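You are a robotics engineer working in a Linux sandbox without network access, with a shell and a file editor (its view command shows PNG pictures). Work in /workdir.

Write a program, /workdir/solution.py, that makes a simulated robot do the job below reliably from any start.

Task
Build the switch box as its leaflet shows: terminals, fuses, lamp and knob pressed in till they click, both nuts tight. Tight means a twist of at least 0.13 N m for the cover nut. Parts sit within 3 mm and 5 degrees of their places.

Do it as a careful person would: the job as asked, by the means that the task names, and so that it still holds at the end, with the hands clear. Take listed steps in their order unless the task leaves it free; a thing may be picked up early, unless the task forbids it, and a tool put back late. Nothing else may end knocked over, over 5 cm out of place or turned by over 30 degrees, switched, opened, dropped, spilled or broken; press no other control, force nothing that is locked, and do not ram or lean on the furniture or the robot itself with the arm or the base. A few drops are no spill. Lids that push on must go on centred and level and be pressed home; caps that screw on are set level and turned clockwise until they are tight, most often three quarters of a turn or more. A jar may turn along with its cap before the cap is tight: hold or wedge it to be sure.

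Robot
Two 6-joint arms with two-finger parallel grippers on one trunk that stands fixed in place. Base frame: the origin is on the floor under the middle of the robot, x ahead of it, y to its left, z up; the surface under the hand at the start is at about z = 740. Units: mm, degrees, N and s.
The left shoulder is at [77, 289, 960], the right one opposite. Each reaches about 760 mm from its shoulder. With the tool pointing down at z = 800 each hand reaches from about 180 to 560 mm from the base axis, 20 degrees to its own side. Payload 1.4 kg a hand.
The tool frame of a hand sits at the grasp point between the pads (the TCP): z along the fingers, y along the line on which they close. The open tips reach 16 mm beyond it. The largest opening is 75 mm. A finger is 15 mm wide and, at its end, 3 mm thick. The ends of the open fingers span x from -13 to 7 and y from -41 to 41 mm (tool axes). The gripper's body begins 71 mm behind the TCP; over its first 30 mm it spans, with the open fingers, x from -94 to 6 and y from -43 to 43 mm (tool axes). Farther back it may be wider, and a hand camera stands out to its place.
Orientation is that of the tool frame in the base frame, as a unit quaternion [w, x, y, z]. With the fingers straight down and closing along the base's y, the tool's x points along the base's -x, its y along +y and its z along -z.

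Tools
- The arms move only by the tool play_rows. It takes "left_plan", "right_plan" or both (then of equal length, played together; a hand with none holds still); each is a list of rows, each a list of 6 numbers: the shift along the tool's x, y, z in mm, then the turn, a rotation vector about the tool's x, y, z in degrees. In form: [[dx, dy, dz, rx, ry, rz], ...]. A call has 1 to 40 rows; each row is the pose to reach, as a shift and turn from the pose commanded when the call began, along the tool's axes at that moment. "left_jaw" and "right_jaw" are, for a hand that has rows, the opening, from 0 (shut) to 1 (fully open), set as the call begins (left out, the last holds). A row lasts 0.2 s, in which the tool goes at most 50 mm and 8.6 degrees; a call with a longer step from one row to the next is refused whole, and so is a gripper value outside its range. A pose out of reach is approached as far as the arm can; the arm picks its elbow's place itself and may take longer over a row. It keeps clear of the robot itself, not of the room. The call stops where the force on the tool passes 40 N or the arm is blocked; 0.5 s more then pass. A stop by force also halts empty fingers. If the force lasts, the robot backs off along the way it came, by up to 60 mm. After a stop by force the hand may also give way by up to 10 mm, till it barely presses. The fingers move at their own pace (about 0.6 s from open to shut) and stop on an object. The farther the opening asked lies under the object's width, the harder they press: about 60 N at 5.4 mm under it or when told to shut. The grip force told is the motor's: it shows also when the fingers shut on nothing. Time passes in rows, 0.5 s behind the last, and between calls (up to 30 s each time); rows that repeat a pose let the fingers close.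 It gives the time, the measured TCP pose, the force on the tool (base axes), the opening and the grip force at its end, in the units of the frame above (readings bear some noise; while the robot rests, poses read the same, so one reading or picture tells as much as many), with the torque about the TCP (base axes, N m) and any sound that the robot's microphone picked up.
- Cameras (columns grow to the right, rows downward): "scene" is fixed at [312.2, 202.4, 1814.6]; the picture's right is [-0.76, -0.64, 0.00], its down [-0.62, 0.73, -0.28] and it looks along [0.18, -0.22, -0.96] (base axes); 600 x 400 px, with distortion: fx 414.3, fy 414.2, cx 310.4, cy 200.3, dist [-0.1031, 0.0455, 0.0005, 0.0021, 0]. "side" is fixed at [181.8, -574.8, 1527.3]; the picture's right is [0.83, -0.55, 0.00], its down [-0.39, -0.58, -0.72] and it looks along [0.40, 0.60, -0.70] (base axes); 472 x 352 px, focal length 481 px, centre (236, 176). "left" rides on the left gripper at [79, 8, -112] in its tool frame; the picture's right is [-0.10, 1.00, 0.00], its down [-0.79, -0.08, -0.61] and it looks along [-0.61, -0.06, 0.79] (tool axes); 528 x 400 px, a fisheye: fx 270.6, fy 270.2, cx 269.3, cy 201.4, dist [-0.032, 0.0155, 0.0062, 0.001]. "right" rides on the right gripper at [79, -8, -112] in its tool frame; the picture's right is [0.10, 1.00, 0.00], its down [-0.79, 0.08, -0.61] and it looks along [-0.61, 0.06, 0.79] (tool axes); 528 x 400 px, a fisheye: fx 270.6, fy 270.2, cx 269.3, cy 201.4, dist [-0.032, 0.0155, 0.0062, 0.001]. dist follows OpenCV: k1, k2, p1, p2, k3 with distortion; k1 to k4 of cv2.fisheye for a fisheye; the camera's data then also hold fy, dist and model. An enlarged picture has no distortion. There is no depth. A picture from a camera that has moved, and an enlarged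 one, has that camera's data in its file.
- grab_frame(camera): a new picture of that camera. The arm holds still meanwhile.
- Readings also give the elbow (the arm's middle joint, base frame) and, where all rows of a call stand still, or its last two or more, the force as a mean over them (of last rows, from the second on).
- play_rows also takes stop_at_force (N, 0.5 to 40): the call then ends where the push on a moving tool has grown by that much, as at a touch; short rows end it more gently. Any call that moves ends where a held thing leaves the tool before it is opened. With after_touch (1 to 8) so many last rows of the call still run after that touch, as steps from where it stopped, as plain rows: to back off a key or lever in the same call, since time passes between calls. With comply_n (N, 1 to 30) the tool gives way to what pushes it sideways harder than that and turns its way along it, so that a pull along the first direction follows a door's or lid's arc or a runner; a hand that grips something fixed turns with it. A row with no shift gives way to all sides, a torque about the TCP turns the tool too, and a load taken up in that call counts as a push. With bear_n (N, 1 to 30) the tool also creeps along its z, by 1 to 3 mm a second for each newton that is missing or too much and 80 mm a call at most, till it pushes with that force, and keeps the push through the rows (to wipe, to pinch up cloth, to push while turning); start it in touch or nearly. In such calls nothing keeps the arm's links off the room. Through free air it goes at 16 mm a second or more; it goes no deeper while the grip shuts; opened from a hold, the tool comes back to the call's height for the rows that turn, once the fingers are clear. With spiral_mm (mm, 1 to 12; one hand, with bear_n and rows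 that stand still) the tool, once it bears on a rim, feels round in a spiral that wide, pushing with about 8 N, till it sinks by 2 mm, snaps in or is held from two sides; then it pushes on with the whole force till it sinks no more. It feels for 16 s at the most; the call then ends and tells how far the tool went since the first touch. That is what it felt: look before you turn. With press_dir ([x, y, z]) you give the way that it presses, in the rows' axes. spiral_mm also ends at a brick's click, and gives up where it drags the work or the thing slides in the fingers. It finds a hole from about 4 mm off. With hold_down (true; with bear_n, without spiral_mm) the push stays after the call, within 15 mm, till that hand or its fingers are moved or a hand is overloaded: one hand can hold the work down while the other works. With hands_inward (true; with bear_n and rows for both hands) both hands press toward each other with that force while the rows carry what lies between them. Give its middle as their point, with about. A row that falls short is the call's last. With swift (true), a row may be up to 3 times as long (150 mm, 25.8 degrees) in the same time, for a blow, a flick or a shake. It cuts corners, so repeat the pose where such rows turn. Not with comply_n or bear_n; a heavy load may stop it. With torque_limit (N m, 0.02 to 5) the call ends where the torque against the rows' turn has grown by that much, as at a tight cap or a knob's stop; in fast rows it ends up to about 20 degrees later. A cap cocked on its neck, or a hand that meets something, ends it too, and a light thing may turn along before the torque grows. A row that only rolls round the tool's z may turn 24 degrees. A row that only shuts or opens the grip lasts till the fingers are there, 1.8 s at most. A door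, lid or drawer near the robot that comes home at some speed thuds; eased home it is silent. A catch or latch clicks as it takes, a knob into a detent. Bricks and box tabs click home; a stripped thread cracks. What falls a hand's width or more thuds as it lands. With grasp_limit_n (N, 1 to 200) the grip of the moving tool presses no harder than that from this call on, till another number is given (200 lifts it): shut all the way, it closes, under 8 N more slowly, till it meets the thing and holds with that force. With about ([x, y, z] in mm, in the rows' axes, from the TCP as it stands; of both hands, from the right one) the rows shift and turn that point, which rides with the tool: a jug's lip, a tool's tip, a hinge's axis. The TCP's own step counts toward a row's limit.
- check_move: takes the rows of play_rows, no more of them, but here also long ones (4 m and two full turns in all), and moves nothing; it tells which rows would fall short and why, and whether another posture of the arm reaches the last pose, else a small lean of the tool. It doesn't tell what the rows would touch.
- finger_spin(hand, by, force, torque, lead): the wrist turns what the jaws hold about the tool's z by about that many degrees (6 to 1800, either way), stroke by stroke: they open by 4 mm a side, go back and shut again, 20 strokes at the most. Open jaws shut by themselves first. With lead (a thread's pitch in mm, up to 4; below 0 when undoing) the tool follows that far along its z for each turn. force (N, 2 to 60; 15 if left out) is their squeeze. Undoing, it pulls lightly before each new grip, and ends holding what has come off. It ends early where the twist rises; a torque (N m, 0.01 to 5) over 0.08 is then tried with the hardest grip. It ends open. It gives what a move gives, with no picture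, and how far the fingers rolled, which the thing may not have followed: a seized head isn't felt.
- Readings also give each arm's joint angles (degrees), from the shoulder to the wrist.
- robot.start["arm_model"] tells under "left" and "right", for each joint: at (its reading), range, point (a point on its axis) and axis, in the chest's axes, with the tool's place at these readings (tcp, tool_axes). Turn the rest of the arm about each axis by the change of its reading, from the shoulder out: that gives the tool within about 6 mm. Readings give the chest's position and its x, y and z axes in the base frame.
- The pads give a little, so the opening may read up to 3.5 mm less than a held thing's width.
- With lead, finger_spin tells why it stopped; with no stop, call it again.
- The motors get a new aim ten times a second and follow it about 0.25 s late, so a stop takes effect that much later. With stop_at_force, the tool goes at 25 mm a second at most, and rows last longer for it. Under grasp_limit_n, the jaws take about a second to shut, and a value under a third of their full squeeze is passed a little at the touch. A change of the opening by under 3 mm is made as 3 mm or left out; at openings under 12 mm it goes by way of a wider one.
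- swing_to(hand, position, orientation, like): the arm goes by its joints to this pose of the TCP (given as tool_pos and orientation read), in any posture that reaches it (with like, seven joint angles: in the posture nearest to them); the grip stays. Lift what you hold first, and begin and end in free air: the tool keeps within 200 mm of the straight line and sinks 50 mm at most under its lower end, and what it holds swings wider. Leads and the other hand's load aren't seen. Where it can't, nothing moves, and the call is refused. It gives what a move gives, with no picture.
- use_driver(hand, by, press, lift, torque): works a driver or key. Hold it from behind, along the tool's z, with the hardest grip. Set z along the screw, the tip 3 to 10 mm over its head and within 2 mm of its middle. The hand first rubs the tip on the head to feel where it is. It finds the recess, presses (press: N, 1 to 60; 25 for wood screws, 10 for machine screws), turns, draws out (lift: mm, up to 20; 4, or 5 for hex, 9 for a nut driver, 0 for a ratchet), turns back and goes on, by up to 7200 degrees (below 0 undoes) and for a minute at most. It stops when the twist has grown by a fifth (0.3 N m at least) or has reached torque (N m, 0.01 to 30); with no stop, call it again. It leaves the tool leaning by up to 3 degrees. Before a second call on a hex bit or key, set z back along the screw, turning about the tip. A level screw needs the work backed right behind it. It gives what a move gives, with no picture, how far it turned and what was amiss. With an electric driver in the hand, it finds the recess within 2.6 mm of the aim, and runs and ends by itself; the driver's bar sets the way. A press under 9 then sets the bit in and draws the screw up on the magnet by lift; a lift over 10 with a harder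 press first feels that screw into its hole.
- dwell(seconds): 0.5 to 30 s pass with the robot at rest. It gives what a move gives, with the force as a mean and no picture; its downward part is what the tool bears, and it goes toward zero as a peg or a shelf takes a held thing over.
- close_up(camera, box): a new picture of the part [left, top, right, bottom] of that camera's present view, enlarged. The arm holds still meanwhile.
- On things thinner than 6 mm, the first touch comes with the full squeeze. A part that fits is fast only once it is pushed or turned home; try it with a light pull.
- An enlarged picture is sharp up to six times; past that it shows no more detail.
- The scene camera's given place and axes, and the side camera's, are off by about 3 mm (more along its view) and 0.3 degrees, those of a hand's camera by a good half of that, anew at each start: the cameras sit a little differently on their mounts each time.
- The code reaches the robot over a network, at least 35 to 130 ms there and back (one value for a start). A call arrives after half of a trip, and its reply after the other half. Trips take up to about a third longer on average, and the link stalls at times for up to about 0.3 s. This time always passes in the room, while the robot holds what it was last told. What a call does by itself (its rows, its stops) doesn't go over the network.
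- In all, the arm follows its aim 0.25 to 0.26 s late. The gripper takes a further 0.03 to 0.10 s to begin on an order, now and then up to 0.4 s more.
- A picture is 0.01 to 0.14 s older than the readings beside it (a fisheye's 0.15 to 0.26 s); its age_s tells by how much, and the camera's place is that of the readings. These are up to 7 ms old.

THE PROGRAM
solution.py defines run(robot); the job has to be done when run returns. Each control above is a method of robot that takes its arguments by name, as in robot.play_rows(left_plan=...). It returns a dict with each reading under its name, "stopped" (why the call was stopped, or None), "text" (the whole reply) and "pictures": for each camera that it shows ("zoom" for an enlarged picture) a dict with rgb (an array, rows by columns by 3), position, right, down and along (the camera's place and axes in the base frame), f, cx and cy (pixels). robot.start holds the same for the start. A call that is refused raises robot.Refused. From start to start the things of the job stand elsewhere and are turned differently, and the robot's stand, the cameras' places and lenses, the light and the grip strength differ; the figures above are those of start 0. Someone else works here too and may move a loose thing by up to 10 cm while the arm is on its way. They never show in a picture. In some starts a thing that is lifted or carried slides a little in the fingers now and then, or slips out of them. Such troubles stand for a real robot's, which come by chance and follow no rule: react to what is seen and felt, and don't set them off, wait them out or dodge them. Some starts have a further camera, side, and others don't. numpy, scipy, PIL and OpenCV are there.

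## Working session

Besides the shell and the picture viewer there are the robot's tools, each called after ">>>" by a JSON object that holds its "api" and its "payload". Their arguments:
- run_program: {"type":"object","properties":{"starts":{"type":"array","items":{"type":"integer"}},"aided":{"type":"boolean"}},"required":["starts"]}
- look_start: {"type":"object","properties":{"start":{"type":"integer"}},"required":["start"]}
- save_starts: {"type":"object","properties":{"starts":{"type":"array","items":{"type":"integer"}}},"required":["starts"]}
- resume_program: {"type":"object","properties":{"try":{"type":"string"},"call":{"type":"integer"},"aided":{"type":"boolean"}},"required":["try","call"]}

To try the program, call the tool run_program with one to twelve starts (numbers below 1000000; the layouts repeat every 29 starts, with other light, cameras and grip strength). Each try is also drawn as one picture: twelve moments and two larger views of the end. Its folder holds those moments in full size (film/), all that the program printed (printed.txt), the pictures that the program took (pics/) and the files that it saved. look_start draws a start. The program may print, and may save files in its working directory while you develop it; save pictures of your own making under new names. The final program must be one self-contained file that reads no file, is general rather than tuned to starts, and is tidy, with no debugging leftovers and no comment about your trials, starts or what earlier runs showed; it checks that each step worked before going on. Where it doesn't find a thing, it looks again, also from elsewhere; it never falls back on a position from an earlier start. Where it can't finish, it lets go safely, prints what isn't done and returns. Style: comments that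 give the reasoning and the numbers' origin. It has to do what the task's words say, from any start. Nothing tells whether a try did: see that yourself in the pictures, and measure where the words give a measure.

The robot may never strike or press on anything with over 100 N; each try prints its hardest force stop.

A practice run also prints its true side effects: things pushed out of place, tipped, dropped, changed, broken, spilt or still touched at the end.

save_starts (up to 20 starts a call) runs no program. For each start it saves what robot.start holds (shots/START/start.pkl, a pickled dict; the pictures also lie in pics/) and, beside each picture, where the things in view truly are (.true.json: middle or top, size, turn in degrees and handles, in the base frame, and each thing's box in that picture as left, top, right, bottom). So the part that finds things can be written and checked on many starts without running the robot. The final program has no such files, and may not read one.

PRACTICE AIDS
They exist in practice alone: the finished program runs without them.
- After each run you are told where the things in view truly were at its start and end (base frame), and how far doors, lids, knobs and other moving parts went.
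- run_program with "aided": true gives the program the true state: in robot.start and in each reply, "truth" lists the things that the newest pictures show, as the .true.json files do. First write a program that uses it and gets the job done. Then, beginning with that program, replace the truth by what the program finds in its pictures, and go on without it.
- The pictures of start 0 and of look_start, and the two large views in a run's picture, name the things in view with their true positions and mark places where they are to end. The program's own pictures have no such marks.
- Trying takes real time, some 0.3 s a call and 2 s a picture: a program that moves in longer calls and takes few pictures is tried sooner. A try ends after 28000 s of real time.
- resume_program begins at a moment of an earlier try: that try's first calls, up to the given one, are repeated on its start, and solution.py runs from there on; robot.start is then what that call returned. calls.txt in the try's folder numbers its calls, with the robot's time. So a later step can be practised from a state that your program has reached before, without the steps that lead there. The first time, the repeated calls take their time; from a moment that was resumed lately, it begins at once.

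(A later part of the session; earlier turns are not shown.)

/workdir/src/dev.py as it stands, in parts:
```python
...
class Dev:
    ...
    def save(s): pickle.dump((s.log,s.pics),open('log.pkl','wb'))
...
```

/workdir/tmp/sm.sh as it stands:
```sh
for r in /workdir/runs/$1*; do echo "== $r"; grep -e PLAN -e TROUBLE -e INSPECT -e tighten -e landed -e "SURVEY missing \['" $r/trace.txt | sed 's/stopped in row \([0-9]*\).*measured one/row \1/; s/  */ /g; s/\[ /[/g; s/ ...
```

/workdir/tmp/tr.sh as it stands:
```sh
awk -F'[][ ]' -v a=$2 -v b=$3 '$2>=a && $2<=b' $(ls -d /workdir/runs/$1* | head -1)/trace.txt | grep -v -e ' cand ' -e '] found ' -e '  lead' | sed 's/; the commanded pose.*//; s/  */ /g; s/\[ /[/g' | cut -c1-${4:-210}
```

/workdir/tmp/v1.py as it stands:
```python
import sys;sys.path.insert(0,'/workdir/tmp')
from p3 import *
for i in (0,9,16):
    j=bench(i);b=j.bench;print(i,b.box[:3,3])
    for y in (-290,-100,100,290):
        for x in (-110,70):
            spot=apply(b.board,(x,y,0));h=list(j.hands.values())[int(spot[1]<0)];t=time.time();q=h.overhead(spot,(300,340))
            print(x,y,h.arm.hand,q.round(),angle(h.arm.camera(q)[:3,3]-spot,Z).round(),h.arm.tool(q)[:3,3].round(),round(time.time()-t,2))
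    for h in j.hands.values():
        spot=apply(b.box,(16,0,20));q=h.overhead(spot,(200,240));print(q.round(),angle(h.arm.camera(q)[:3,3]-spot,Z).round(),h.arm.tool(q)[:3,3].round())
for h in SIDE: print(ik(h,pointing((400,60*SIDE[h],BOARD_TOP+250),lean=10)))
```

```bash
cd /workdir; bash tmp/sm.sh 043_start118 200 | head -60; bash tmp/sm.sh 043_start128 200 | tail -42
```

```text
== /workdir/runs/043_start118
54 PLAN green terminal 3.19 ['r w40 d4.0 CD5>CD5 (0.0,0.0)@-110,-70,7', 'r w40 d1.5 BD35>CD55 (0.0,0.8)'] 
85 landed [0. 0. 0.] [0.82 0.73 -4.93 -0.62 0.05 -0. ]
92 INSPECT green terminal [-0.06 -0.17 0.44 -0.07 0.14 1.06] 0.81 
92 PLAN blue terminal 4.82 ['r w40 d4.0 CD0>BD0 (0.0,0.0)@-129,-150,7', 'l w40 d1.5 CD45>BD45 (0.2,0.0)@-130,170,14', 'l w40 d4.0 CD45>CD45 (0.0,1.1)'] 
143 landed [0. 0. 0.] [0.08 -1.19 -5.87 -0.61 0.73 0.6 ]
151 INSPECT blue terminal [0.02 -0.05 0.48 0.48 -0.11 -0.07] 0.81 
151 PLAN grey terminal 3.84 ['r w40 d1.5 CD50>BD40 (0.2,0.0)@-89,-210,14', 'r w40 d4.0 BD15>BD15 (0.0,1.3)'] 
185 landed [0. 0. 0.] [-0.22 0.2 -12.22 -0.32 0.63 -0.02]
193 landed [0. 0.6 0. ] [-0.49 -1.21 -11.79 -0.38 0.06 0.65]
207 landed [-0. -0.6 -0. ] [-0.42 -1.08 -12.03 -0.46 0.16 0.24]
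219 landed [0. 0. 0.] [-0.73 -1.43 -12.31 -0.87 0.15 0.08]
233 landed [0. 1.2 0. ] [0.35 -2.4 -11.37 -0.95 -0.15 0.17]
260 landed [0. 1.8 0. ] [0.02 -2.52 -11.08 -1.23 -0.55 0.58]
274 TROUBLE grey terminal the grey terminal does not go in 
304 PLAN grey terminal 2.95 ['r w40 d4.0 BD15>BD15 (0.0,1.3)'] 
329 landed [0. 0.6 0. ] [0.89 0.17 -4.67 -0.46 -0.39 -0.22]
343 INSPECT grey terminal [-0.2 0.18 -6.94 -0.24 -0.17 0.49] 0.07 
346 INSPECT grey terminal [-0.2 0.2 -4.95 -0.13 -0.06 -0.34] 0.28 
346 TROUBLE grey terminal the grey terminal is not on its seat 
369 SURVEY missing ['grey terminal'] #72
372 SURVEY missing ['grey terminal'] #73
374 SURVEY missing ['grey terminal'] #74
376 SURVEY missing ['grey terminal'] #75
378 SURVEY missing ['grey terminal'] #76
380 SURVEY missing ['grey terminal'] #77
384 SURVEY missing ['grey terminal'] #78
386 SURVEY missing ['grey terminal'] #79
388 SURVEY missing ['grey terminal'] #80
390 SURVEY missing ['grey terminal'] #81
390 TROUBLE grey terminal no grey terminal is to be seen 
413 SURVEY missing ['grey terminal'] #82
416 SURVEY missing ['grey terminal'] #83
418 SURVEY missing ['grey terminal'] #84
420 SURVEY missing ['grey terminal'] #85
422 SURVEY missing ['grey terminal'] #86
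426 SURVEY missing ['grey terminal'] #87
428 SURVEY missing ['grey terminal'] #88
430 SURVEY missing ['grey terminal'] #89
432 SURVEY missing ['grey terminal'] #90
432 TROUBLE grey terminal no grey terminal is to be seen 
455 SURVEY missing ['grey terminal'] #91
458 SURVEY missing ['grey terminal'] #92
460 SURVEY missing ['grey terminal'] #93
462 SURVEY missing ['grey terminal'] #94
464 SURVEY missing ['grey terminal'] #95
468 SURVEY missing ['grey terminal'] #96
470 SURVEY missing ['grey terminal'] #97
472 SURVEY missing ['grey terminal'] #98
474 SURVEY missing ['grey terminal'] #99
474 TROUBLE grey terminal no grey terminal is to be seen 
497 SURVEY missing ['grey terminal'] #100
500 SURVEY missing ['grey terminal'] #101
502 SURVEY missing ['grey terminal'] #102
504 SURVEY missing ['grey terminal'] #103
506 SURVEY missing ['grey terminal'] #104
510 SURVEY missing ['grey terminal'] #105
512 SURVEY missing ['grey terminal'] #106
514 SURVEY missing ['grey terminal'] #107
516 SURVEY missing ['grey terminal'] #108
423 landed [-1.5 0.08 0. ] [0.67 -0.31 -15.98 -0.25 -0.64 -0.11]
431 landed [0. -0. -0.] [0.46 0.18 -16.75 0.4 0.06 0.35]
443 landed [3. -0.16 -0. ] [-2.47 -0.2 -16.04 -0.28 0.34 -0.08]
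456 landed [-3. 0.16 0. ] [4.31 -0.23 -10.74 -0.92 -1.03 -0.04]
463 INSPECT cover panel [-0.47 -0.23 -0.64 -0.08 0.06 -0.15] 0.95 
463 PLAN cover nut 1.60 ['r w21 d1.5 CD45>CD45 (0.0,0.4)'] 
485 landed [0. 0. -0.] [0.47 0.55 -13.37 0.21 0.01 0.19]
507 landed [-1.21 -0.89 0. ] [1.36 1.37 -13.57 -0.03 0.08 0.01]
528 landed [2.42 1.77 -0. ] [-2.09 -1.65 -13.51 -0.14 -0.32 -0.06]
538 landed [-2.42 -1.77 0. ] [2.29 2.01 -13.48 0.72 -1.65 0.32]
546 landed [3.63 2.66 -0. ] [-3.08 -2.3 -13.49 -0.74 0.78 0.04]
556 landed [-3.63 -2.66 0. ] [3.85 2.81 -13.72 0.37 -0.23 -0.28]
559 TROUBLE cover nut the cover nut does not go in 
586 PLAN cover nut 1.63 ['l w21 d1.5 CD40>CD40 (0.0,0.4)'] 
607 landed [0. -0. -0.] [0.68 -0.41 -13.33 -0.69 0.38 -0.53]
634 landed [-1.22 0.88 0. ] [2.24 -2. -13.19 -0.01 -0.23 -0.14]
644 landed [0. -0. -0.] [0.51 -0.69 -13.12 0.17 0.29 0.04]
657 landed [2.43 -1.76 -0. ] [-0.34 -0.19 -6.13 0.14 -0.41 -0.01]
661 PLAN turning r w21 d1.5 CD30>CD30 (0.0,0.4) 
666 INSPECT cover nut [0.26 0.17 6.3 -0.12 -0.01 0. ] 0.62 
722 tighten free [0.13 -0.13 0.05] [-5.3 -4.4 12.7] 53.10 [2.77 -1.51 3.57 0.6 -0.9 107.78] [] 
731 tighten free [0.02 -0.05 0.05] [-0.5 -1.6 13. ] 53.30 [2.25 0.55 3.31 0.94 -0.52 107.85] [] 
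737 tighten stop row 7 [-0.03 -0.25 -0.13] [-2.3 -0.2 2.2] 52.80 [0.34 1.09 0.53 -0.29 -0.86 24.59] [] 
744 INSPECT cover nut [0.46 0.57 -0.3 -0.13 0.14 0. ] 0.60 
744 PLAN cover nut 1.09 ['r w21 d4.0 CD10>CD10 (0.0,0.0)'] 
761 landed [0. 0. -0.] [0.65 0.15 -9.05 -0.62 -0.28 1.54]
765 PLAN turning r w21 d4.0 CD10>CD10 (0.0,0.0) 
768 INSPECT cover nut [0.36 -0.2 5.85 0.16 0.09 -0. ] 0.51 
838 tighten free [-0.14 0.21 0.02] [5.1 2.4 9.9] 53.10 [1.28 -2.2 2.14 -0.07 0.7 155.66] [] 
846 tighten stop row 32 [0.12 -0.24 -0.16] [-0.1 -0.3 3.2] 52.80 [1.42 -2.77 0.78 0.42 -0.16 125.5 ] [] 
852 tighten stop row 4 [-0.09 -0.12 -0.19] [0.2 0.3 1.8] 53.40 [0.36 -0.71 0.16 0.02 0.03 7.47] [] 
859 INSPECT cover nut [0.49 -0.13 -0.1 0.07 0.26 -0. ] 0.53 
859 PLAN fluted knob 1.22 ['r w27 d1.5 CD14>BD20 (0.0,0.0)'] 
873 landed [-0. 0. -0.] [0.32 -0.29 -4.88 0.55 0.34 1.03]
881 INSPECT fluted knob [-0.01 -0.36 3.11 -0.33 0.01 -0. ] 0.63 
897 INSPECT fluted knob [-0.13 -0.41 2.37 -0.26 0.03 -0. ] 0.57 
914 INSPECT fluted knob [-0.46 -0.26 4.59 -0.32 -0.04 -0. ] 0.45 
930 INSPECT fluted knob [-0.12 -0.38 2.87 -0.2 -0.03 -0. ] 0.55 
947 INSPECT fluted knob [-0.18 -0.42 2.37 -0.26 -0.08 -0. ] 0.56 
964 INSPECT fluted knob [-0.15 -0.35 2.63 -0.19 -0.1 0. ] 0.52 
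981 INSPECT fluted knob [-0.17 -0.38 2.3 -0.24 -0.08 -0. ] 0.54 
998 INSPECT fluted knob [-0.14 -0.39 2.37 -0.25 -0.07 -0. ] 0.57 
```

```bash
cd /workdir; bash tmp/tr.sh 043_start118 168 210 220; echo ......; bash tmp/tr.sh 043_start118 314 346 220
```

```text
[168 518s] play r 11 [-14.76 41.25 92.46 59.1 22.13 -70.1 ] [0.03 -1.9 -0.48 0.25 0.13 -0.1 ] [-0.4 -0.5 -2.2] 54.00 
[169 519s] play r 7 [-9.31 35.39 96.39 54. 9.6 -77.1 ] [0.15 -1.52 0.67 -0.5 -0.26 -0.3 ] [4. -1.3 -0.5] 54.00 
[170 520s] refit grey terminal 152 0.61 2.59 [442.15 -301.55 766.08] [0.47 -6.12 0.08] [0.32 0.09 -0.28] [-27.36 32.01 5.47 7.03 -24.64 -11.43 -3.08 -11.12] #37
[171 522s] play r 9 [-10.1 39.21 98.32 48.31 9.9 -76.4 ] [-0.46 1.32 0.52 -0.35 0.86 0.79] [-0.6 -0.5 1.3] 54.00 
[171 522s] settle 0 [-0.57 -1.7 -0.44 0.21 0.15 -0.08] 
[172 523s] play r 3 [-10.63 39.7 98.3 48.39 9.89 -75.8 ] [-0.19 0.93 -0.11 -0.06 0.09 0.53] [-1.7 -0.4 1.2] 54.00 
[172 523s] settle 1 [-0.28 0.6 0.29 0.15 -0.04 -0.1 ] 
[173 525s] play r 9 [-10.58 42.15 99.64 44.31 10.2 -76. ] [-0.23 1.29 0.28 -0.16 0.67 -0.5 ] [0.3 0.1 2.7] 54.00 
[173 525s] settle 0 [-0.06 0.03 -0.15 0.03 0.1 -0.03] 
[173 525s] at grasp [-0.29 0.1 -0.31 0.08 0.25 -0.08] 
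[174 529s] play r 1 [-10.57 42.22 99.57 44.47 10.21 -76.11] [-0.24 1.22 0.35 -0.32 0.66 -0.39] [-2.1 -0.1 3.4] 38.90 
[174 529s] shut 38.90 49.80 
[175 533s] play r 11 [-10.6 35.9 96.01 54.51 10.2 -76.1 ] [-0.22 -1.58 -0.66 0.33 0.67 -0.4 ] [-0.2 0.3 -2.2] 38.90 
[176 539s] play r 18 [22.01 62.11 46.31 65.7 11.1 -109.9 ] [0.31 0.85 -0.02 -0.25 0.08 -0.52] [-3.6 -1.8 -0.2] 38.90 
[177 540s] grip grey terminal 38.90 136 0.57 0.12 [0.33 -0.1 -0.14 -0.1 -0.19 -0.2 ] #38
[178 542s] learn right 1 766 0.79 6.48 [0.61 1.62 0.7 0.28 0.1 0.15] #39
[178 542s] box [-0.21 -0.21 -0. -0. 0. -0.07] 
[179 546s] play r 11 [22.52 68.12 43.6 64.69 10.5 -110. ] [0.27 1.74 -1.45 -0.22 -0.43 -0.51] [-5.6 -2.9 0.6] 38.90 
[180 547s] learn right 1 704 0.86 4.59 [0.26 1.17 0.12 0.13 0.07 0.03] #40
[180 547s] box [-0.12 0.09 0. -0. 0. -0.06] 
[181 548s] grip grey terminal 38.90 136 0.59 0.09 [-0.09 -0.1 -0.19 -0.21 -0.03 -0.07] #41
[181 548s] settle 0 [3.63 3.07 -1.09 -0.01 0.18 0.01] 
[182 551s] play r 3 [22.42 68.32 43.79 64.37 10.7 -110. ] [0.08 1.29 -0.31 -0.74 0.74 0.02] [-3.8 -2. 1.2] 38.90 
[182 551s] settle 1 [2.82 1.7 -0.19 -0.11 0.11 -0.01] 
[183 553s] play r 3 [22.38 68.32 43.64 64.43 10.59 -109.99] [0.01 -0.19 0.03 -0.9 0.19 0.01] [-3.5 -0.9 -1.1] 38.90 
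[183 553s] settle 2 [2.4 1.83 -0.37 -0.07 0.18 -0.02] 
[184 554s] play r 3 [22.42 68.46 43.37 64.3 10.71 -110. ] [-0.06 -0.32 0.14 -0.65 0.7 -0.69] [-5. -1.6 -0.5] 38.90 
[184 554s] settle 3 [0.52 0.76 -0.46 -0.2 0.34 -0.02] 
[185 558s] play r 5 [22.43 68.31 43.88 64.17 10.71 -110.01] [-0.04 2.57 -0.63 0.16 0.09 0.02] [-5. -2.5 3. ] 38.90 
[185 558s] landed [0. 0. 0.] [-0.22 0.2 -12.22 -0.32 0.63 -0.02] [-5. -2.5 3. ] [22.43 68.31 43.88 64.17 10.71 -110.01] 
[186 562s] play r 4 [22.42 68.83 43.11 64.7 10.9 -110. ] [0.06 2.97 -0.9 0.88 -1.04 -0.06] [-5.3 -3.1 4.5] 38.90 
[186 562s] press 2 [0.13 -0.18 -11.23 -0.38 0.33 -0.04] [-5.3 -3.1 4.5] [] 
[187 565s] play r 4 [22.41 69.7 41.51 66.11 10.7 -109.9 ] [0.05 4.07 1.69 0.33 -2.91 -0.18] [-5.6 -3.8 9.6] 38.90 
[187 565s] press 7 [0.97 0.59 -10.01 -0.01 -0.23 -0.07] [-5.6 -3.8 9.6] [] 
[188 568s] play r 3 [22.39 70.08 40.5 66.41 11.1 -109.9 ] [-0.01 -0.57 0.89 -0.27 -0.32 0.01] [-4.2 -0.6 1. ] 38.90 
[189 572s] play r 4 [22.31 69.27 42.01 65.43 11.11 -109.99] [0.08 -1.36 0.15 -0.25 -0.96 -0.56] [8.1 3.1 -0.3] 38.90 
[189 572s] backed off 11.79 [8.1 3.1 -0.3] [] 
[190 573s] learn right 4 653 0.84 1.19 [-0.35 0.03 -0.08 -0.12 -0. 0.05] #42
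[190 573s] box [-0.44 0.21 0. -0. 0. -0.01] 
[191 575s] grip grey terminal 38.90 138 0.60 0.24 [0.32 -0.12 -0.5 -0.3 -0.21 -0.19] #43
[191 575s] settle 0 [1.53 0.01 -0.09 -0.18 0.04 -0.1 ] 
[192 579s] play r 3 [22.32 69.41 41.78 65.57 11.1 -110.8 ] [-0.03 -0.33 0.11 -0.11 0.08 -0.56] [2.6 0.4 -0.7] 38.90 
[192 579s] settle 1 [0.47 -0.02 -0.05 -0.16 -0.17 0.55] 
[193 582s] play r 5 [22.36 69.46 41.87 65.59 11.19 -110.8 ] [-0.06 2.26 -0.21 0.01 -0.01 0.01] [-1.4 -0.9 3.4] 38.90 
[193 582s] landed [0. 0.6 0. ] [-0.49 -1.21 -11.79 -0.38 0.06 0.65] [-1.4 -0.9 3.4] [22.36 69.46 41.87 65.59 11.19 -110.8 ] 
[194 585s] play r 4 [22.38 69.67 41.49 65.8 11.1 -110.7 ] [-0.01 2.59 -0.03 0.28 -0.96 0.57] [-6. -3.3 5. ] 38.90 
[194 585s] press 2 [-0.84 -0.46 -11.68 -0.31 0.08 0.61] [-6. -3.3 5. ] [] 
[195 589s] play r 4 [22.4 69.78 41.57 65.98 11.1 -110.7 ] [0.01 4.46 0.9 0.92 -3.1 0.6 ] [-6.3 -2.9 9.8] 38.90 
[195 589s] press 7 [0.43 0.07 -10.34 -0.19 -0.23 0.62] [-6.3 -2.9 9.8] [] 
[196 592s] play r 3 [22.34 70.02 40.8 66.19 11.51 -110.8 ] [0.03 -0.43 0.65 -0.18 -0.33 0.11] [-3.6 -0.7 -0.2] 38.90 
[197 596s] play r 5 [22.32 69.87 41. 66.01 11.41 -110.5 ] [0.06 -1.45 0.39 -0.33 -1.01 0.92] [1.9 1.3 -1.1] 38.90 
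[197 596s] backed off 12.45 [1.9 1.3 -1.1] [] 
[198 597s] learn right 4 649 0.85 0.60 [0.36 0.96 0.15 -0.01 -0.01 0.07] #44
[198 597s] box [-0.1 1.15 0. 0. -0. 0.06] 
[199 599s] grip grey terminal 38.90 137 0.61 0.04 [0.1 -0.06 -0.18 -0.1 -0.04 -0.1 ] #45
[199 599s] settle 0 [1.07 -2.29 -0.11 -0.36 -0.19 0.39] 
[200 603s] play r 3 [22.31 69.95 40.78 66.2 11.31 -110.2 ] [-0.01 -0.27 0.1 -0.15 -0.9 0.6 ] [-3.1 -0.9 -0.9] 38.90 
[200 603s] settle 1 [1.37 -1.89 -0.15 -0.29 -0.14 0.17] 
[201 606s] play r 3 [22.28 69.84 41.01 66.05 11.3 -110.29] [0.01 -0.08 -0.35 0.18 -0.93 0.11] [0.2 0. 0.1] 38.90 
[201 606s] settle 2 [1.4 -1.92 -0.11 -0.29 -0.13 0.2 ] 
[202 609s] play r 3 [22.22 69.88 41. 66.02 11.31 -110.2 ] [0.03 -0.22 -0.11 0.07 -0.95 -0.08] [-0.1 0.7 -0.5] 38.90 
[202 609s] settle 3 [1.32 -2.17 -0.05 -0.3 -0.11 0.15] 
[203 611s] play r 3 [22.18 69.88 40.97 66.08 11.3 -110.2 ] [0.02 -0.19 -0.09 -0.03 -0.96 0.02] [-0.8 0.1 0. ] 38.90 
[203 611s] settle 4 [1.55 -2.13 -0.06 -0.28 -0.13 0.15] 
[204 614s] play r 3 [22.2 69.87 41.02 66.04 11.2 -110.19] [-0.03 -0.17 -0.16 0.07 -0.9 0. ] [-1. 0.1 -1.1] 38.90 
[204 614s] settle 5 [1.28 -1.79 0.01 -0.23 -0.1 0.15] 
[205 617s] play r 3 [22.2 69.87 40.98 66.1 11.21 -110.2 ] [-0.03 -0.19 -0.09 -0.02 -0.91 0.02] [-0.5 -0.5 0.6] 38.90 
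[205 617s] settle 6 [1.44 -1.71 -0.04 -0.22 -0.12 0.16] 
[206 621s] play r 3 [22.2 69.91 40.91 66.11 11.2 -110.3 ] [-0.02 -0.23 -0.05 0.02 -0.9 -0.53] [-1.7 0.3 -0.4] 38.90 
[206 621s] settle 7 [1.17 -1.77 -0.03 -0.22 -0.12 0.2 ] 
[207 625s] play r 5 [22.29 70.02 40.81 66.2 11.29 -110.3 ] [-0.11 2.2 -0.02 -0.06 -0.01 0.02] [-6.8 -3.1 3.3] 38.90 
[207 625s] landed [-0. -0.6 -0. ] [-0.42 -1.08 -12.03 -0.46 0.16 0.24] [-6.8 -3.1 3.3] [22.29 70.02 40.81 66.2 11.29 -110.3 ] 
[208 629s] play r 4 [22.19 70.03 40.89 66.17 11.29 -110.21] [0.04 2.59 -0.06 0.33 -1.12 0.24] [-5.5 -2.4 4.2] 38.90 
[208 629s] press 2 [-0.09 -1.73 -11.64 -0.44 0.13 0.18] [-5.5 -2.4 4.2] [] 
[209 632s] play r 4 [22.17 69.84 41.51 65.98 11.38 -110.2 ] [-0.05 4.71 0.39 1.27 -3.36 0.26] [-5. -1.2 9.5] 38.90 
[209 632s] press 7 [1.47 -1.27 -10.31 -0.42 -0.14 0.18] [-5. -1.2 9.5] [] 
[210 635s] play r 3 [22.09 70.07 40.78 66.18 11.8 -110.2 ] [0.05 -0.42 0.61 -0.17 -0.34 0.01] [-0.9 -0.4 0.9] 38.90 
......
[314 925s] learn right 1 764 0.81 5.60 [0.87 1.23 0.09 0.2 -0.01 -0. ] #61
[314 925s] box [-0.32 0.08 0. -0. 0. -0.08] 
[315 929s] play r 11 [22.81 68.6 43.03 65.34 10.11 -110.19] [0.27 1.62 -1.65 0.21 -0.29 -0.52] [-9.4 -2.7 0.4] 38.90 
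[316 930s] learn right 1 693 0.76 2.38 [0.39 -0.18 -0.16 -0.14 0.03 -0.01] #62
[316 930s] box [-0.19 0.05 0. -0. 0. -0.08] 
[317 932s] grip grey terminal 38.90 117 0.72 7.89 [-6.38 -0.2 5.02 -0.05 -16.13 0.12] #63
[318 937s] play r 11 [22.38 61.98 44.57 68.18 10.4 -110.1 ] [-0.07 -1.96 0.63 -0.1 0.74 0.52] [2.5 1.9 -1.1] 38.90 
[319 940s] play r 8 [18.24 60.51 55.41 55.71 26.08 -107.9 ] [-0.23 -1.81 0.26 -0.24 0.62 0.37] [7.9 2.6 -1.1] 38.90 
[320 941s] grip grey terminal 38.90 119 0.65 0.20 [-0.2 -0.21 0.23 -0.07 0.18 0.01] #64
[321 942s] learn right 1 536 0.84 1.88 [-0.43 -0.35 0.16 0.03 -0.04 -0.1 ] #65
[321 942s] box [-0.33 -0.07 0. -0. 0. -0.13] 
[322 946s] play r 10 [18.64 63.91 57.1 50.4 25.71 -108.1 ] [0.11 1.94 -0.25 0.04 -0.54 -0.5 ] [-0.1 -0.4 1.6] 38.90 
[323 947s] learn right 1 528 0.84 2.81 [-0.44 -0.61 0.11 0.02 -0.03 -0.07] #66
[323 947s] box [-0.5 -0.3 0. -0. 0. -0.17] 
[324 948s] grip grey terminal 38.90 119 0.67 0.03 [-0.19 -0.02 0.35 0.09 0.06 0. ] #67
[324 948s] settle 0 [-1.24 2.44 -1.75 -0.29 0.39 0.02] 
[325 950s] play r 3 [18.6 64.49 56.99 50.39 25.9 -108.2 ] [0.03 1.26 -0.1 0.05 0.99 -0.6 ] [-5.5 -0.9 0.9] 38.90 
[325 950s] settle 1 [-1.52 1.73 0.11 -0.27 -0.06 0.05] 
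[326 952s] play r 3 [18.55 64.51 56.88 50.48 26.11 -107.8 ] [0.04 -0.2 -0.11 -0.04 0.86 0.27] [-5. -0.2 -0.3] 38.90 
[326 952s] settle 2 [-0.67 1.06 -0.09 -0.39 0. -0.17] 
[327 954s] play r 3 [18.51 64.49 56.91 50.42 26.11 -107.9 ] [0.03 -0.17 -0.25 0.11 0.89 -0.54] [-2.4 -1.5 0.4] 38.90 
[327 954s] settle 3 [-0.88 0.95 -0.11 -0.41 0.02 -0.14] 
[328 955s] play r 3 [18.51 64.49 56.91 50.41 26.21 -107.9 ] [-0.02 -0.18 -0.21 0.05 0.79 -0.01] [-0.2 0. -0.6] 38.90 
[328 955s] settle 4 [-0.6 0.57 -0.2 -0.48 -0. -0.15] 
[329 958s] play r 5 [18.51 65.37 56.9 50.42 26.21 -107.8 ] [-0. 1.64 -0.21 0.04 0.08 -0.11] [-4.6 -1.3 2.5] 38.90 
[329 958s] landed [0. 0.6 0. ] [0.89 0.17 -4.67 -0.46 -0.39 -0.22] [-4.6 -1.3 2.5] [18.51 65.37 56.9 50.42 26.21 -107.8 ] 
[330 962s] play r 4 [18.63 65.34 57.17 50.5 25.72 -107.8 ] [0.11 4.54 1.69 0.59 -5.11 -0.44] [-5.7 -1.1 11.7] 38.90 
[330 962s] press 8 [1.59 2.24 -3.08 -0.03 -0.52 -0.13] [-5.7 -1.1 11.7] [] 
[331 967s] play r 5 [18.74 65.28 57.37 50.27 25.71 -107.5 ] [0. 4.59 1.49 0.81 -5.1 -0.73] [0. -0.3 13.7] 38.90 
[331 967s] press 14 [2.28 1.46 -2.59 -0.04 -0.31 -0.48] [0. -0.3 13.7] [] 
[332 973s] play r 7 [18.8 65.33 57.28 50.36 25.79 -107.41] [-0.05 4.54 1.58 0.72 -5.18 -0.83] [0.6 -0.4 13.2] 38.90 
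[332 973s] press 20 [2.77 0.89 -2.59 -0.07 -0.33 -0.63] [0.6 -0.4 13.2] [] 
[333 979s] play r 9 [18.75 65.57 56.78 50.69 25.69 -107.4 ] [-0. 4.31 2.08 0.39 -5.08 -0.84] [-8.1 -2.4 12.6] 38.90 
[333 979s] press 25 [2.45 0.95 -2.24 0.03 -0.41 -0.63] [-8.1 -2.4 12.6] [] 
[334 983s] play r 11 [18.68 65.4 57.2 50.2 25.69 -107. ] [0.06 4.48 1.66 0.89 -5.08 -1.24] [1. 0.6 6.2] 38.90 stopped in row 6 (right hand): the arm was blocked (hand on something outside)
[334 983s] press 30 BLOCKED [] 
[335 987s] play r 4 [18.81 65.09 57.89 49.7 25.81 -107.1 ] [-0.05 4.74 1.01 1.35 -5.24 -1.13] [0.2 -0.7 15.1] 38.90 
[335 987s] press 8 [3.04 0.79 -1.7 -0.14 0.06 -0.95] [0.2 -0.7 15.1] [] 
[336 991s] play r 11 [18.69 64.43 59.44 47.93 25.7 -106.8 ] [0.07 5.4 -0.53 3.13 -5.13 -1.43] [-2.7 -2.3 4. ] 38.90 stopped in row 5 (right hand): the arm was blocked (hand on something outside)
[336 991s] press 35 BLOCKED [] 
[337 994s] play r 2 [18.7 64.28 59.31 48.02 26.11 -106.8 ] [-0.02 -0.04 -0.09 -0.04 -0.33 -0.01] [0.7 0.5 1.2] 38.90 
[338 996s] play r 1 [18.73 64.3 59.26 48.36 26.1 -106.81] [-0.05 -0.06 -0.04 -0.39 -0.32 0. ] [-1. -1.6 2.3] 45.10 
[339 1001s] play r 11 [18.52 61.97 52.89 60.41 25.91 -106.6 ] [-0.17 -3.87 1.64 -3.06 -0.13 0.38] [0. 0.1 -2.5] 45.10 
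[341 1003s] play r 8 [22.18 62.89 46.07 65.47 10.3 -109.71] [0.2 -0.92 -0.04 -0.11 -0.14 -0.61] [-3.7 -1.7 -1.6] 45.10 
[342 1004s] learn right 4 815 0.78 4.54 [-1.25 -0.13 0.52 0.13 0.02 1. ] #68
[342 1004s] box [-1.67 -0.52 0. 0. -0. 0.81] 
[343 1005s] refit grey terminal 79 0.07 6.44 [545.81 -35.28 763.66] [-0.2 0.18 -6.94] [-0.23 -0.17 0.49] [-26.06 -20.53 -26.04 -19.91 -24.68 -20.97 -20.72 -22.88] #69
[343 1005s] INSPECT grey terminal [-0.2 0.18 -6.94 -0.24 -0.17 0.49] 0.07 
[344 1010s] play r 28 [31.6 50.72 55.29 56.38 -7.2 -8.4 ] [0.33 -1.72 0.45 -0.41 -0.49 0.48] [5.2 2.2 -0.3] 45.10 
[345 1011s] learn right 1 1338 0.84 2.86 [-0.59 -0.85 -0.01 0.01 -0.04 -0.09] #70
[345 1011s] box [-1.78 -0.7 0. 0. -0. 0.78] 
[346 1011s] refit grey terminal 128 0.28 3.71 [545.74 -35.44 765.65] [-0.2 0.2 -4.95] [-0.13 -0.07 -0.34] [-8.62 -7.13 -29.71 -28.81 -23.79 -8.3 -16.76 -26.4 ] #71
[346 1011s] INSPECT grey terminal [-0.2 0.2 -4.95 -0.13 -0.06 -0.34] 0.28 
[346 1011s] TROUBLE grey terminal the grey terminal is not on its seat 
```

```bash
cd /workdir; bash tmp/tr.sh 043_start128 866 898 220; cat tmp/raw.py; cat tmp/ov.sh
```

```text
[866 2631s] play r 36 [44. 54.31 54.82 69.61 -20.4 93.2 ] [0.32 0.87 -0.24 -0.23 -0.93 0.54] [-5.1 -5.4 -0.9] 26.80 
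[867 2632s] grip fluted knob 26.80 53 0.69 0.34 [-0.13 -0.19 -0.06 -0.3 0.43 -0.13] #172
[868 2633s] learn right 1 315 0.95 1.88 [0.1 -0.81 0.33 -0.08 -0.02 0.06] #173
[868 2633s] box [-0.43 3.76 -0. 0. -0. -0.48] 
[869 2636s] play r 10 [43.74 57.35 57.92 63.95 -20.2 93.89] [-0.15 1.28 0.57 -0.33 0.71 0.32] [-2.7 -1.9 1.3] 26.80 
[870 2637s] learn right 1 279 0.94 0.61 [0.36 -0.09 0.04 -0.02 -0.01 -0.02] #174
[870 2637s] box [-0.29 3.73 -0. 0. -0. -0.49] 
[871 2638s] grip fluted knob 26.80 53 0.66 0.21 [-0.06 -0.01 -0.02 -0.39 0.27 -0.14] #175
[871 2638s] settle 0 [-0.59 -2.37 -1.75 0.18 0.55 0. ] 
[872 2639s] play r 3 [43.81 57.99 57.89 63.99 -20.4 92.7 ] [-0.08 1. -0.17 -0.14 -0.69 -0.45] [-3.2 -3. -0.2] 26.80 
[872 2639s] settle 1 [0.18 -0.92 0.34 0.38 0.38 0.34] 
[873 2642s] play r 5 [43.9 58.9 57.91 63.71 -20.3 92.7 ] [-0.08 1.39 -0.21 0.18 -0.17 -0.12] [-0.9 -1.2 1.7] 26.80 
[873 2642s] landed [-0. 0. -0.] [0.32 -0.29 -4.88 0.55 0.34 1.03] [-0.9 -1.2 1.7] [43.9 58.9 57.91 63.71 -20.3 92.7 ] 
[874 2646s] play r 4 [43.82 59.3 58.14 63.35 -19.8 92.99] [-0.18 2.83 3.1 -1.78 4.86 0.99] [0.1 0.6 10.2] 26.80 
[874 2646s] press 8 [1.46 -0.59 -0.01 0.54 -0.13 0.84] [0.1 0.6 10.2] [] 
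[875 2650s] play r 5 [43.78 59.27 58.22 63.24 -19.81 93.29] [-0.14 2.85 3.03 -1.67 4.88 0.69] [0.5 0.2 11.9] 26.80 
[875 2650s] press 14 [1.25 -0.82 0.17 0.58 -0.16 0.56] [0.5 0.2 11.9] [] 
[876 2655s] play r 7 [43.75 59.08 58.82 62.64 -19.82 93.39] [-0.11 3.05 2.42 -1.07 4.88 0.59] [1.3 3.1 10.4] 26.80 
[876 2655s] press 20 [1.38 -0.71 1.62 0.51 -0.08 0.46] [1.3 3.1 10.4] ['heard: snap'] 
[877 2658s] play r 3 [43.82 59. 58.67 62.67 -20.3 93.31] [-0.07 -0.15 -0.04 -0.13 0.4 -0.04] [0.2 0.7 0.9] 26.80 
[878 2659s] play r 1 [43.79 59. 58.67 62.67 -20.3 93.31] [-0.04 -0.15 -0.04 -0.13 0.41 -0.04] [0.4 1.1 -0.5] 41.60 
[879 2661s] play r 11 [43.76 54.58 54.17 70.48 -20.32 93.4 ] [-0.01 -1.07 -1.22 0.4 -0.81 -0.13] [-0.1 -0.3 -1.4] 41.60 
[880 2662s] learn right 3 338 0.96 0.27 [-0.11 0.05 0.22 -0.01 -0.02 -0.03] #176
[880 2662s] box [-0.41 3.79 -0. 0. -0. -0.52] 
[881 2663s] refit fluted knob 72 0.63 2.77 [483.86 -31.99 808.81] [-0.25 0.27 3.11] [0.24 0.22 -0. ] [15.21 14.75 15.24 15.2 11.82 11.81 11.82 11.81] #177
[881 2663s] INSPECT fluted knob [-0.01 -0.36 3.11 -0.33 0.01 -0. ] 0.63 
[881 2663s] truth 
[882 2668s] play r 36 [31.75 50.11 53.7 61.39 -9.78 -35.4 ] [-0.22 -1.64 -0.5 -0.42 0.44 -0.47] [3. 2.3 0.8] 0.00 
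[883 2669s] learn right 1 356 0.96 1.09 [-0.3 -0.53 0.2 -0.05 0. -0.07] #178
[883 2669s] box [-0.47 3.69 -0. 0. -0. -0.56] 
[884 2671s] play r 11 [31.83 55.7 53.53 59.43 -9.79 -35.7 ] [-0.31 1.21 -0.89 -0.45 0.58 -0.28] [-5.7 -2.7 0.4] 0.00 
[884 2671s] settle 0 [0.77 0.31 -0.49 0.03 0.02 0. ] 
[885 2672s] play r 5 [31.92 56.76 53.53 59.5 -9.89 -35.7 ] [-0.08 1.27 -0.23 -0.15 0.02 -0.13] [-3.9 -2.3 0.3] 0.00 
[886 2674s] play r 4 [31.85 57.04 53.71 59.39 -9.82 -35.6 ] [0.03 3.52 1.48 -0.5 0.11 -0.26] [-2.1 -1.2 8.4] 0.00 
[886 2674s] press 8 [2.52 1.51 2.32 0.55 -0.63 -0.04] [-2.1 -1.2 8.4] [] 
[887 2677s] play r 5 [31.89 57.09 53.68 59.39 -9.8 -35.7 ] [-0.01 3.47 1.5 -0.5 0.1 -0.15] [-3.2 -3.2 10.3] 0.00 
[887 2677s] press 14 [2.53 1.5 2.6 0.55 -0.65 0.03] [-3.2 -3.2 10.3] [] 
[888 2682s] play r 7 [31.88 57.16 53.53 59.5 -9.81 -35.7 ] [-0. 3.4 1.66 -0.61 0.1 -0.15] [-3.1 -1.1 10.7] 0.00 
[888 2682s] press 20 [2.58 1.53 2.68 0.58 -0.7 0.03] [-3.1 -1.1 10.7] [] 
[889 2686s] play r 7 [31.81 56.84 54.1 59.07 -9.8 -35.7 ] [0.08 3.71 1.08 -0.18 0.1 -0.15] [2.7 2.2 12.1] 0.00 
[889 2686s] press 25 [2.66 1.47 3.02 0.5 -0.58 0.02] [2.7 2.2 12.1] [] 
[890 2690s] play r 7 [31.96 57.75 52.43 60.4 -9.81 -35.7 ] [-0.08 2.81 2.76 -1.51 0.11 -0.16] [-6.4 -5.1 8.1] 0.00 
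[890 2690s] press 30 [2.56 1.62 2.82 0.78 -1.03 0.04] [-6.4 -5.1 8.1] [] 
[891 2693s] play r 9 [32.03 57.63 52.71 60.19 -9.79 -35.7 ] [-0.15 2.93 2.48 -1.3 0.09 -0.15] [2.2 0.8 7.7] 0.00 stopped in row 5 (right hand): the arm was blocked (hand on something outside)
[891 2693s] press 35 BLOCKED [] 
[892 2695s] play r 2 [32.03 57.47 52.59 60.21 -9.79 -35.7 ] [0.01 -0.05 -0.11 -0.1 -0.08 -0.13] [-1.4 -0.9 3.5] 0.00 
[893 2698s] play r 11 [32.04 51.87 53.1 62.82 -9.79 -35.7 ] [-0. -2.64 -0.97 0.02 -0.08 -0.13] [1.6 0.6 -0.7] 0.00 
[895 2703s] play r 36 [43.84 53.89 55.68 68.88 -20.09 93.7 ] [0.42 1.18 0.09 0.44 -1.02 0.17] [0.4 -0.9 0.4] 0.00 
[896 2704s] learn right 3 325 0.96 0.64 [0.44 -0.13 0.45 -0.02 -0.03 0.02] #179
[896 2704s] box [-0.13 3.59 -0. 0. -0. -0.54] 
[897 2705s] refit fluted knob 56 0.57 2.84 [484.2 -32.07 808.08] [-0.2 0.38 2.37] [0.2 0.16 -0. ] [9.57 9.58 9.56 9.57 7.69 7.71 7.71 7.72] #180
[897 2705s] INSPECT fluted knob [-0.13 -0.41 2.37 -0.26 0.03 -0. ] 0.57 
[897 2705s] truth 
[898 2710s] play r 36 [32.13 50.38 54. 61.62 -9.89 -35.7 ] [-0.38 -1.71 -0.81 -0.57 0.51 -0.18] [0.8 0.1 -0.8] 0.00 
import sys;sys.path.insert(0,'/workdir/lib')
from devtools import *
# raw.py RUN size overlay ids...: crops round the fitted item
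run=glob.glob(f'/workdir/runs/{sys.argv[1]}*')[0];S=int(sys.argv[2]);ov=int(sys.argv[3]);ims=[]
import things
for n in sys.argv[4:]:
    w,v,items=load_dbg(f'{run}/dbg/{int(n):03d}.pkl');nm,T=items[0];sh=getattr(things,nm) if nm.isupper() else getattr(things,nm.upper()).shape
    uv=v.project(apply(T,sh.corners));c=(uv.min(0)+uv.max(0))/2;h=np.ptp(uv,axis=0).max()/2*1.2;k=S/2/h
    v2=View(dict(rgb=cv2.warpAffine(v.rgb,np.array([[k,0,S/2-k*c[0]],[0,k,S/2-k*c[1]]]),(S,S),flags=cv2.INTER_CUBIC),f=v.f*k,cx=(v.centre[0]-c[0])*k+S/2+.5,cy=(v.centre[1]-c[1])*k+S/2+.5),v.T,v.screens)
    v2.rgb=(255*(v2.rgb/255.)**.6).astype(np.uint8)
    ims.append(draw(v2,[(sh,T)] if ov else []))
sheet(ims,min(len(ims),1400//S))
grep -e PLAN -e TROUBLE -e INSPECT -e SURVEY -e CKPT -e HAND-F -e tighten /workdir/runs/$1*/trace.txt | cut -c1-${2:-230}
```

```bash
cd /workdir; python3 tmp/raw.py 043_start128 340 1 177 180 182 184; cp tmp/m.png tmp/m1.png; python3 tmp/raw.py 043_start128 340 0 177 180 182 184; cp tmp/m.png tmp/m2.png; python3 - <<'E'
from PIL import Image
a,b=Image.open('/workdir/tmp/m1.png'),Image.open('/workdir/tmp/m2.png')
c=Image.new('RGB',(a.width,a.height*2));c.paste(a,(0,0));c.paste(b,(0,a.height));c.save('/workdir/tmp/m3.png')
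ims=[Image.open(f'/workdir/runs/043_start118/dbg/{n:03d}.jpg').convert('RGB') for n in (40,41,66,67,69,71)]
ims=[i.resize((466,int(466*i.height/i.width))) for i in ims]
h=max(i.height for i in ims)
c=Image.new('RGB',(1400,2*h))
for k,i in enumerate(ims): c.paste(i,(k%3*466,k//3*h))
c.save('/workdir/tmp/m4.png')
E
```

```text
(no output)
```

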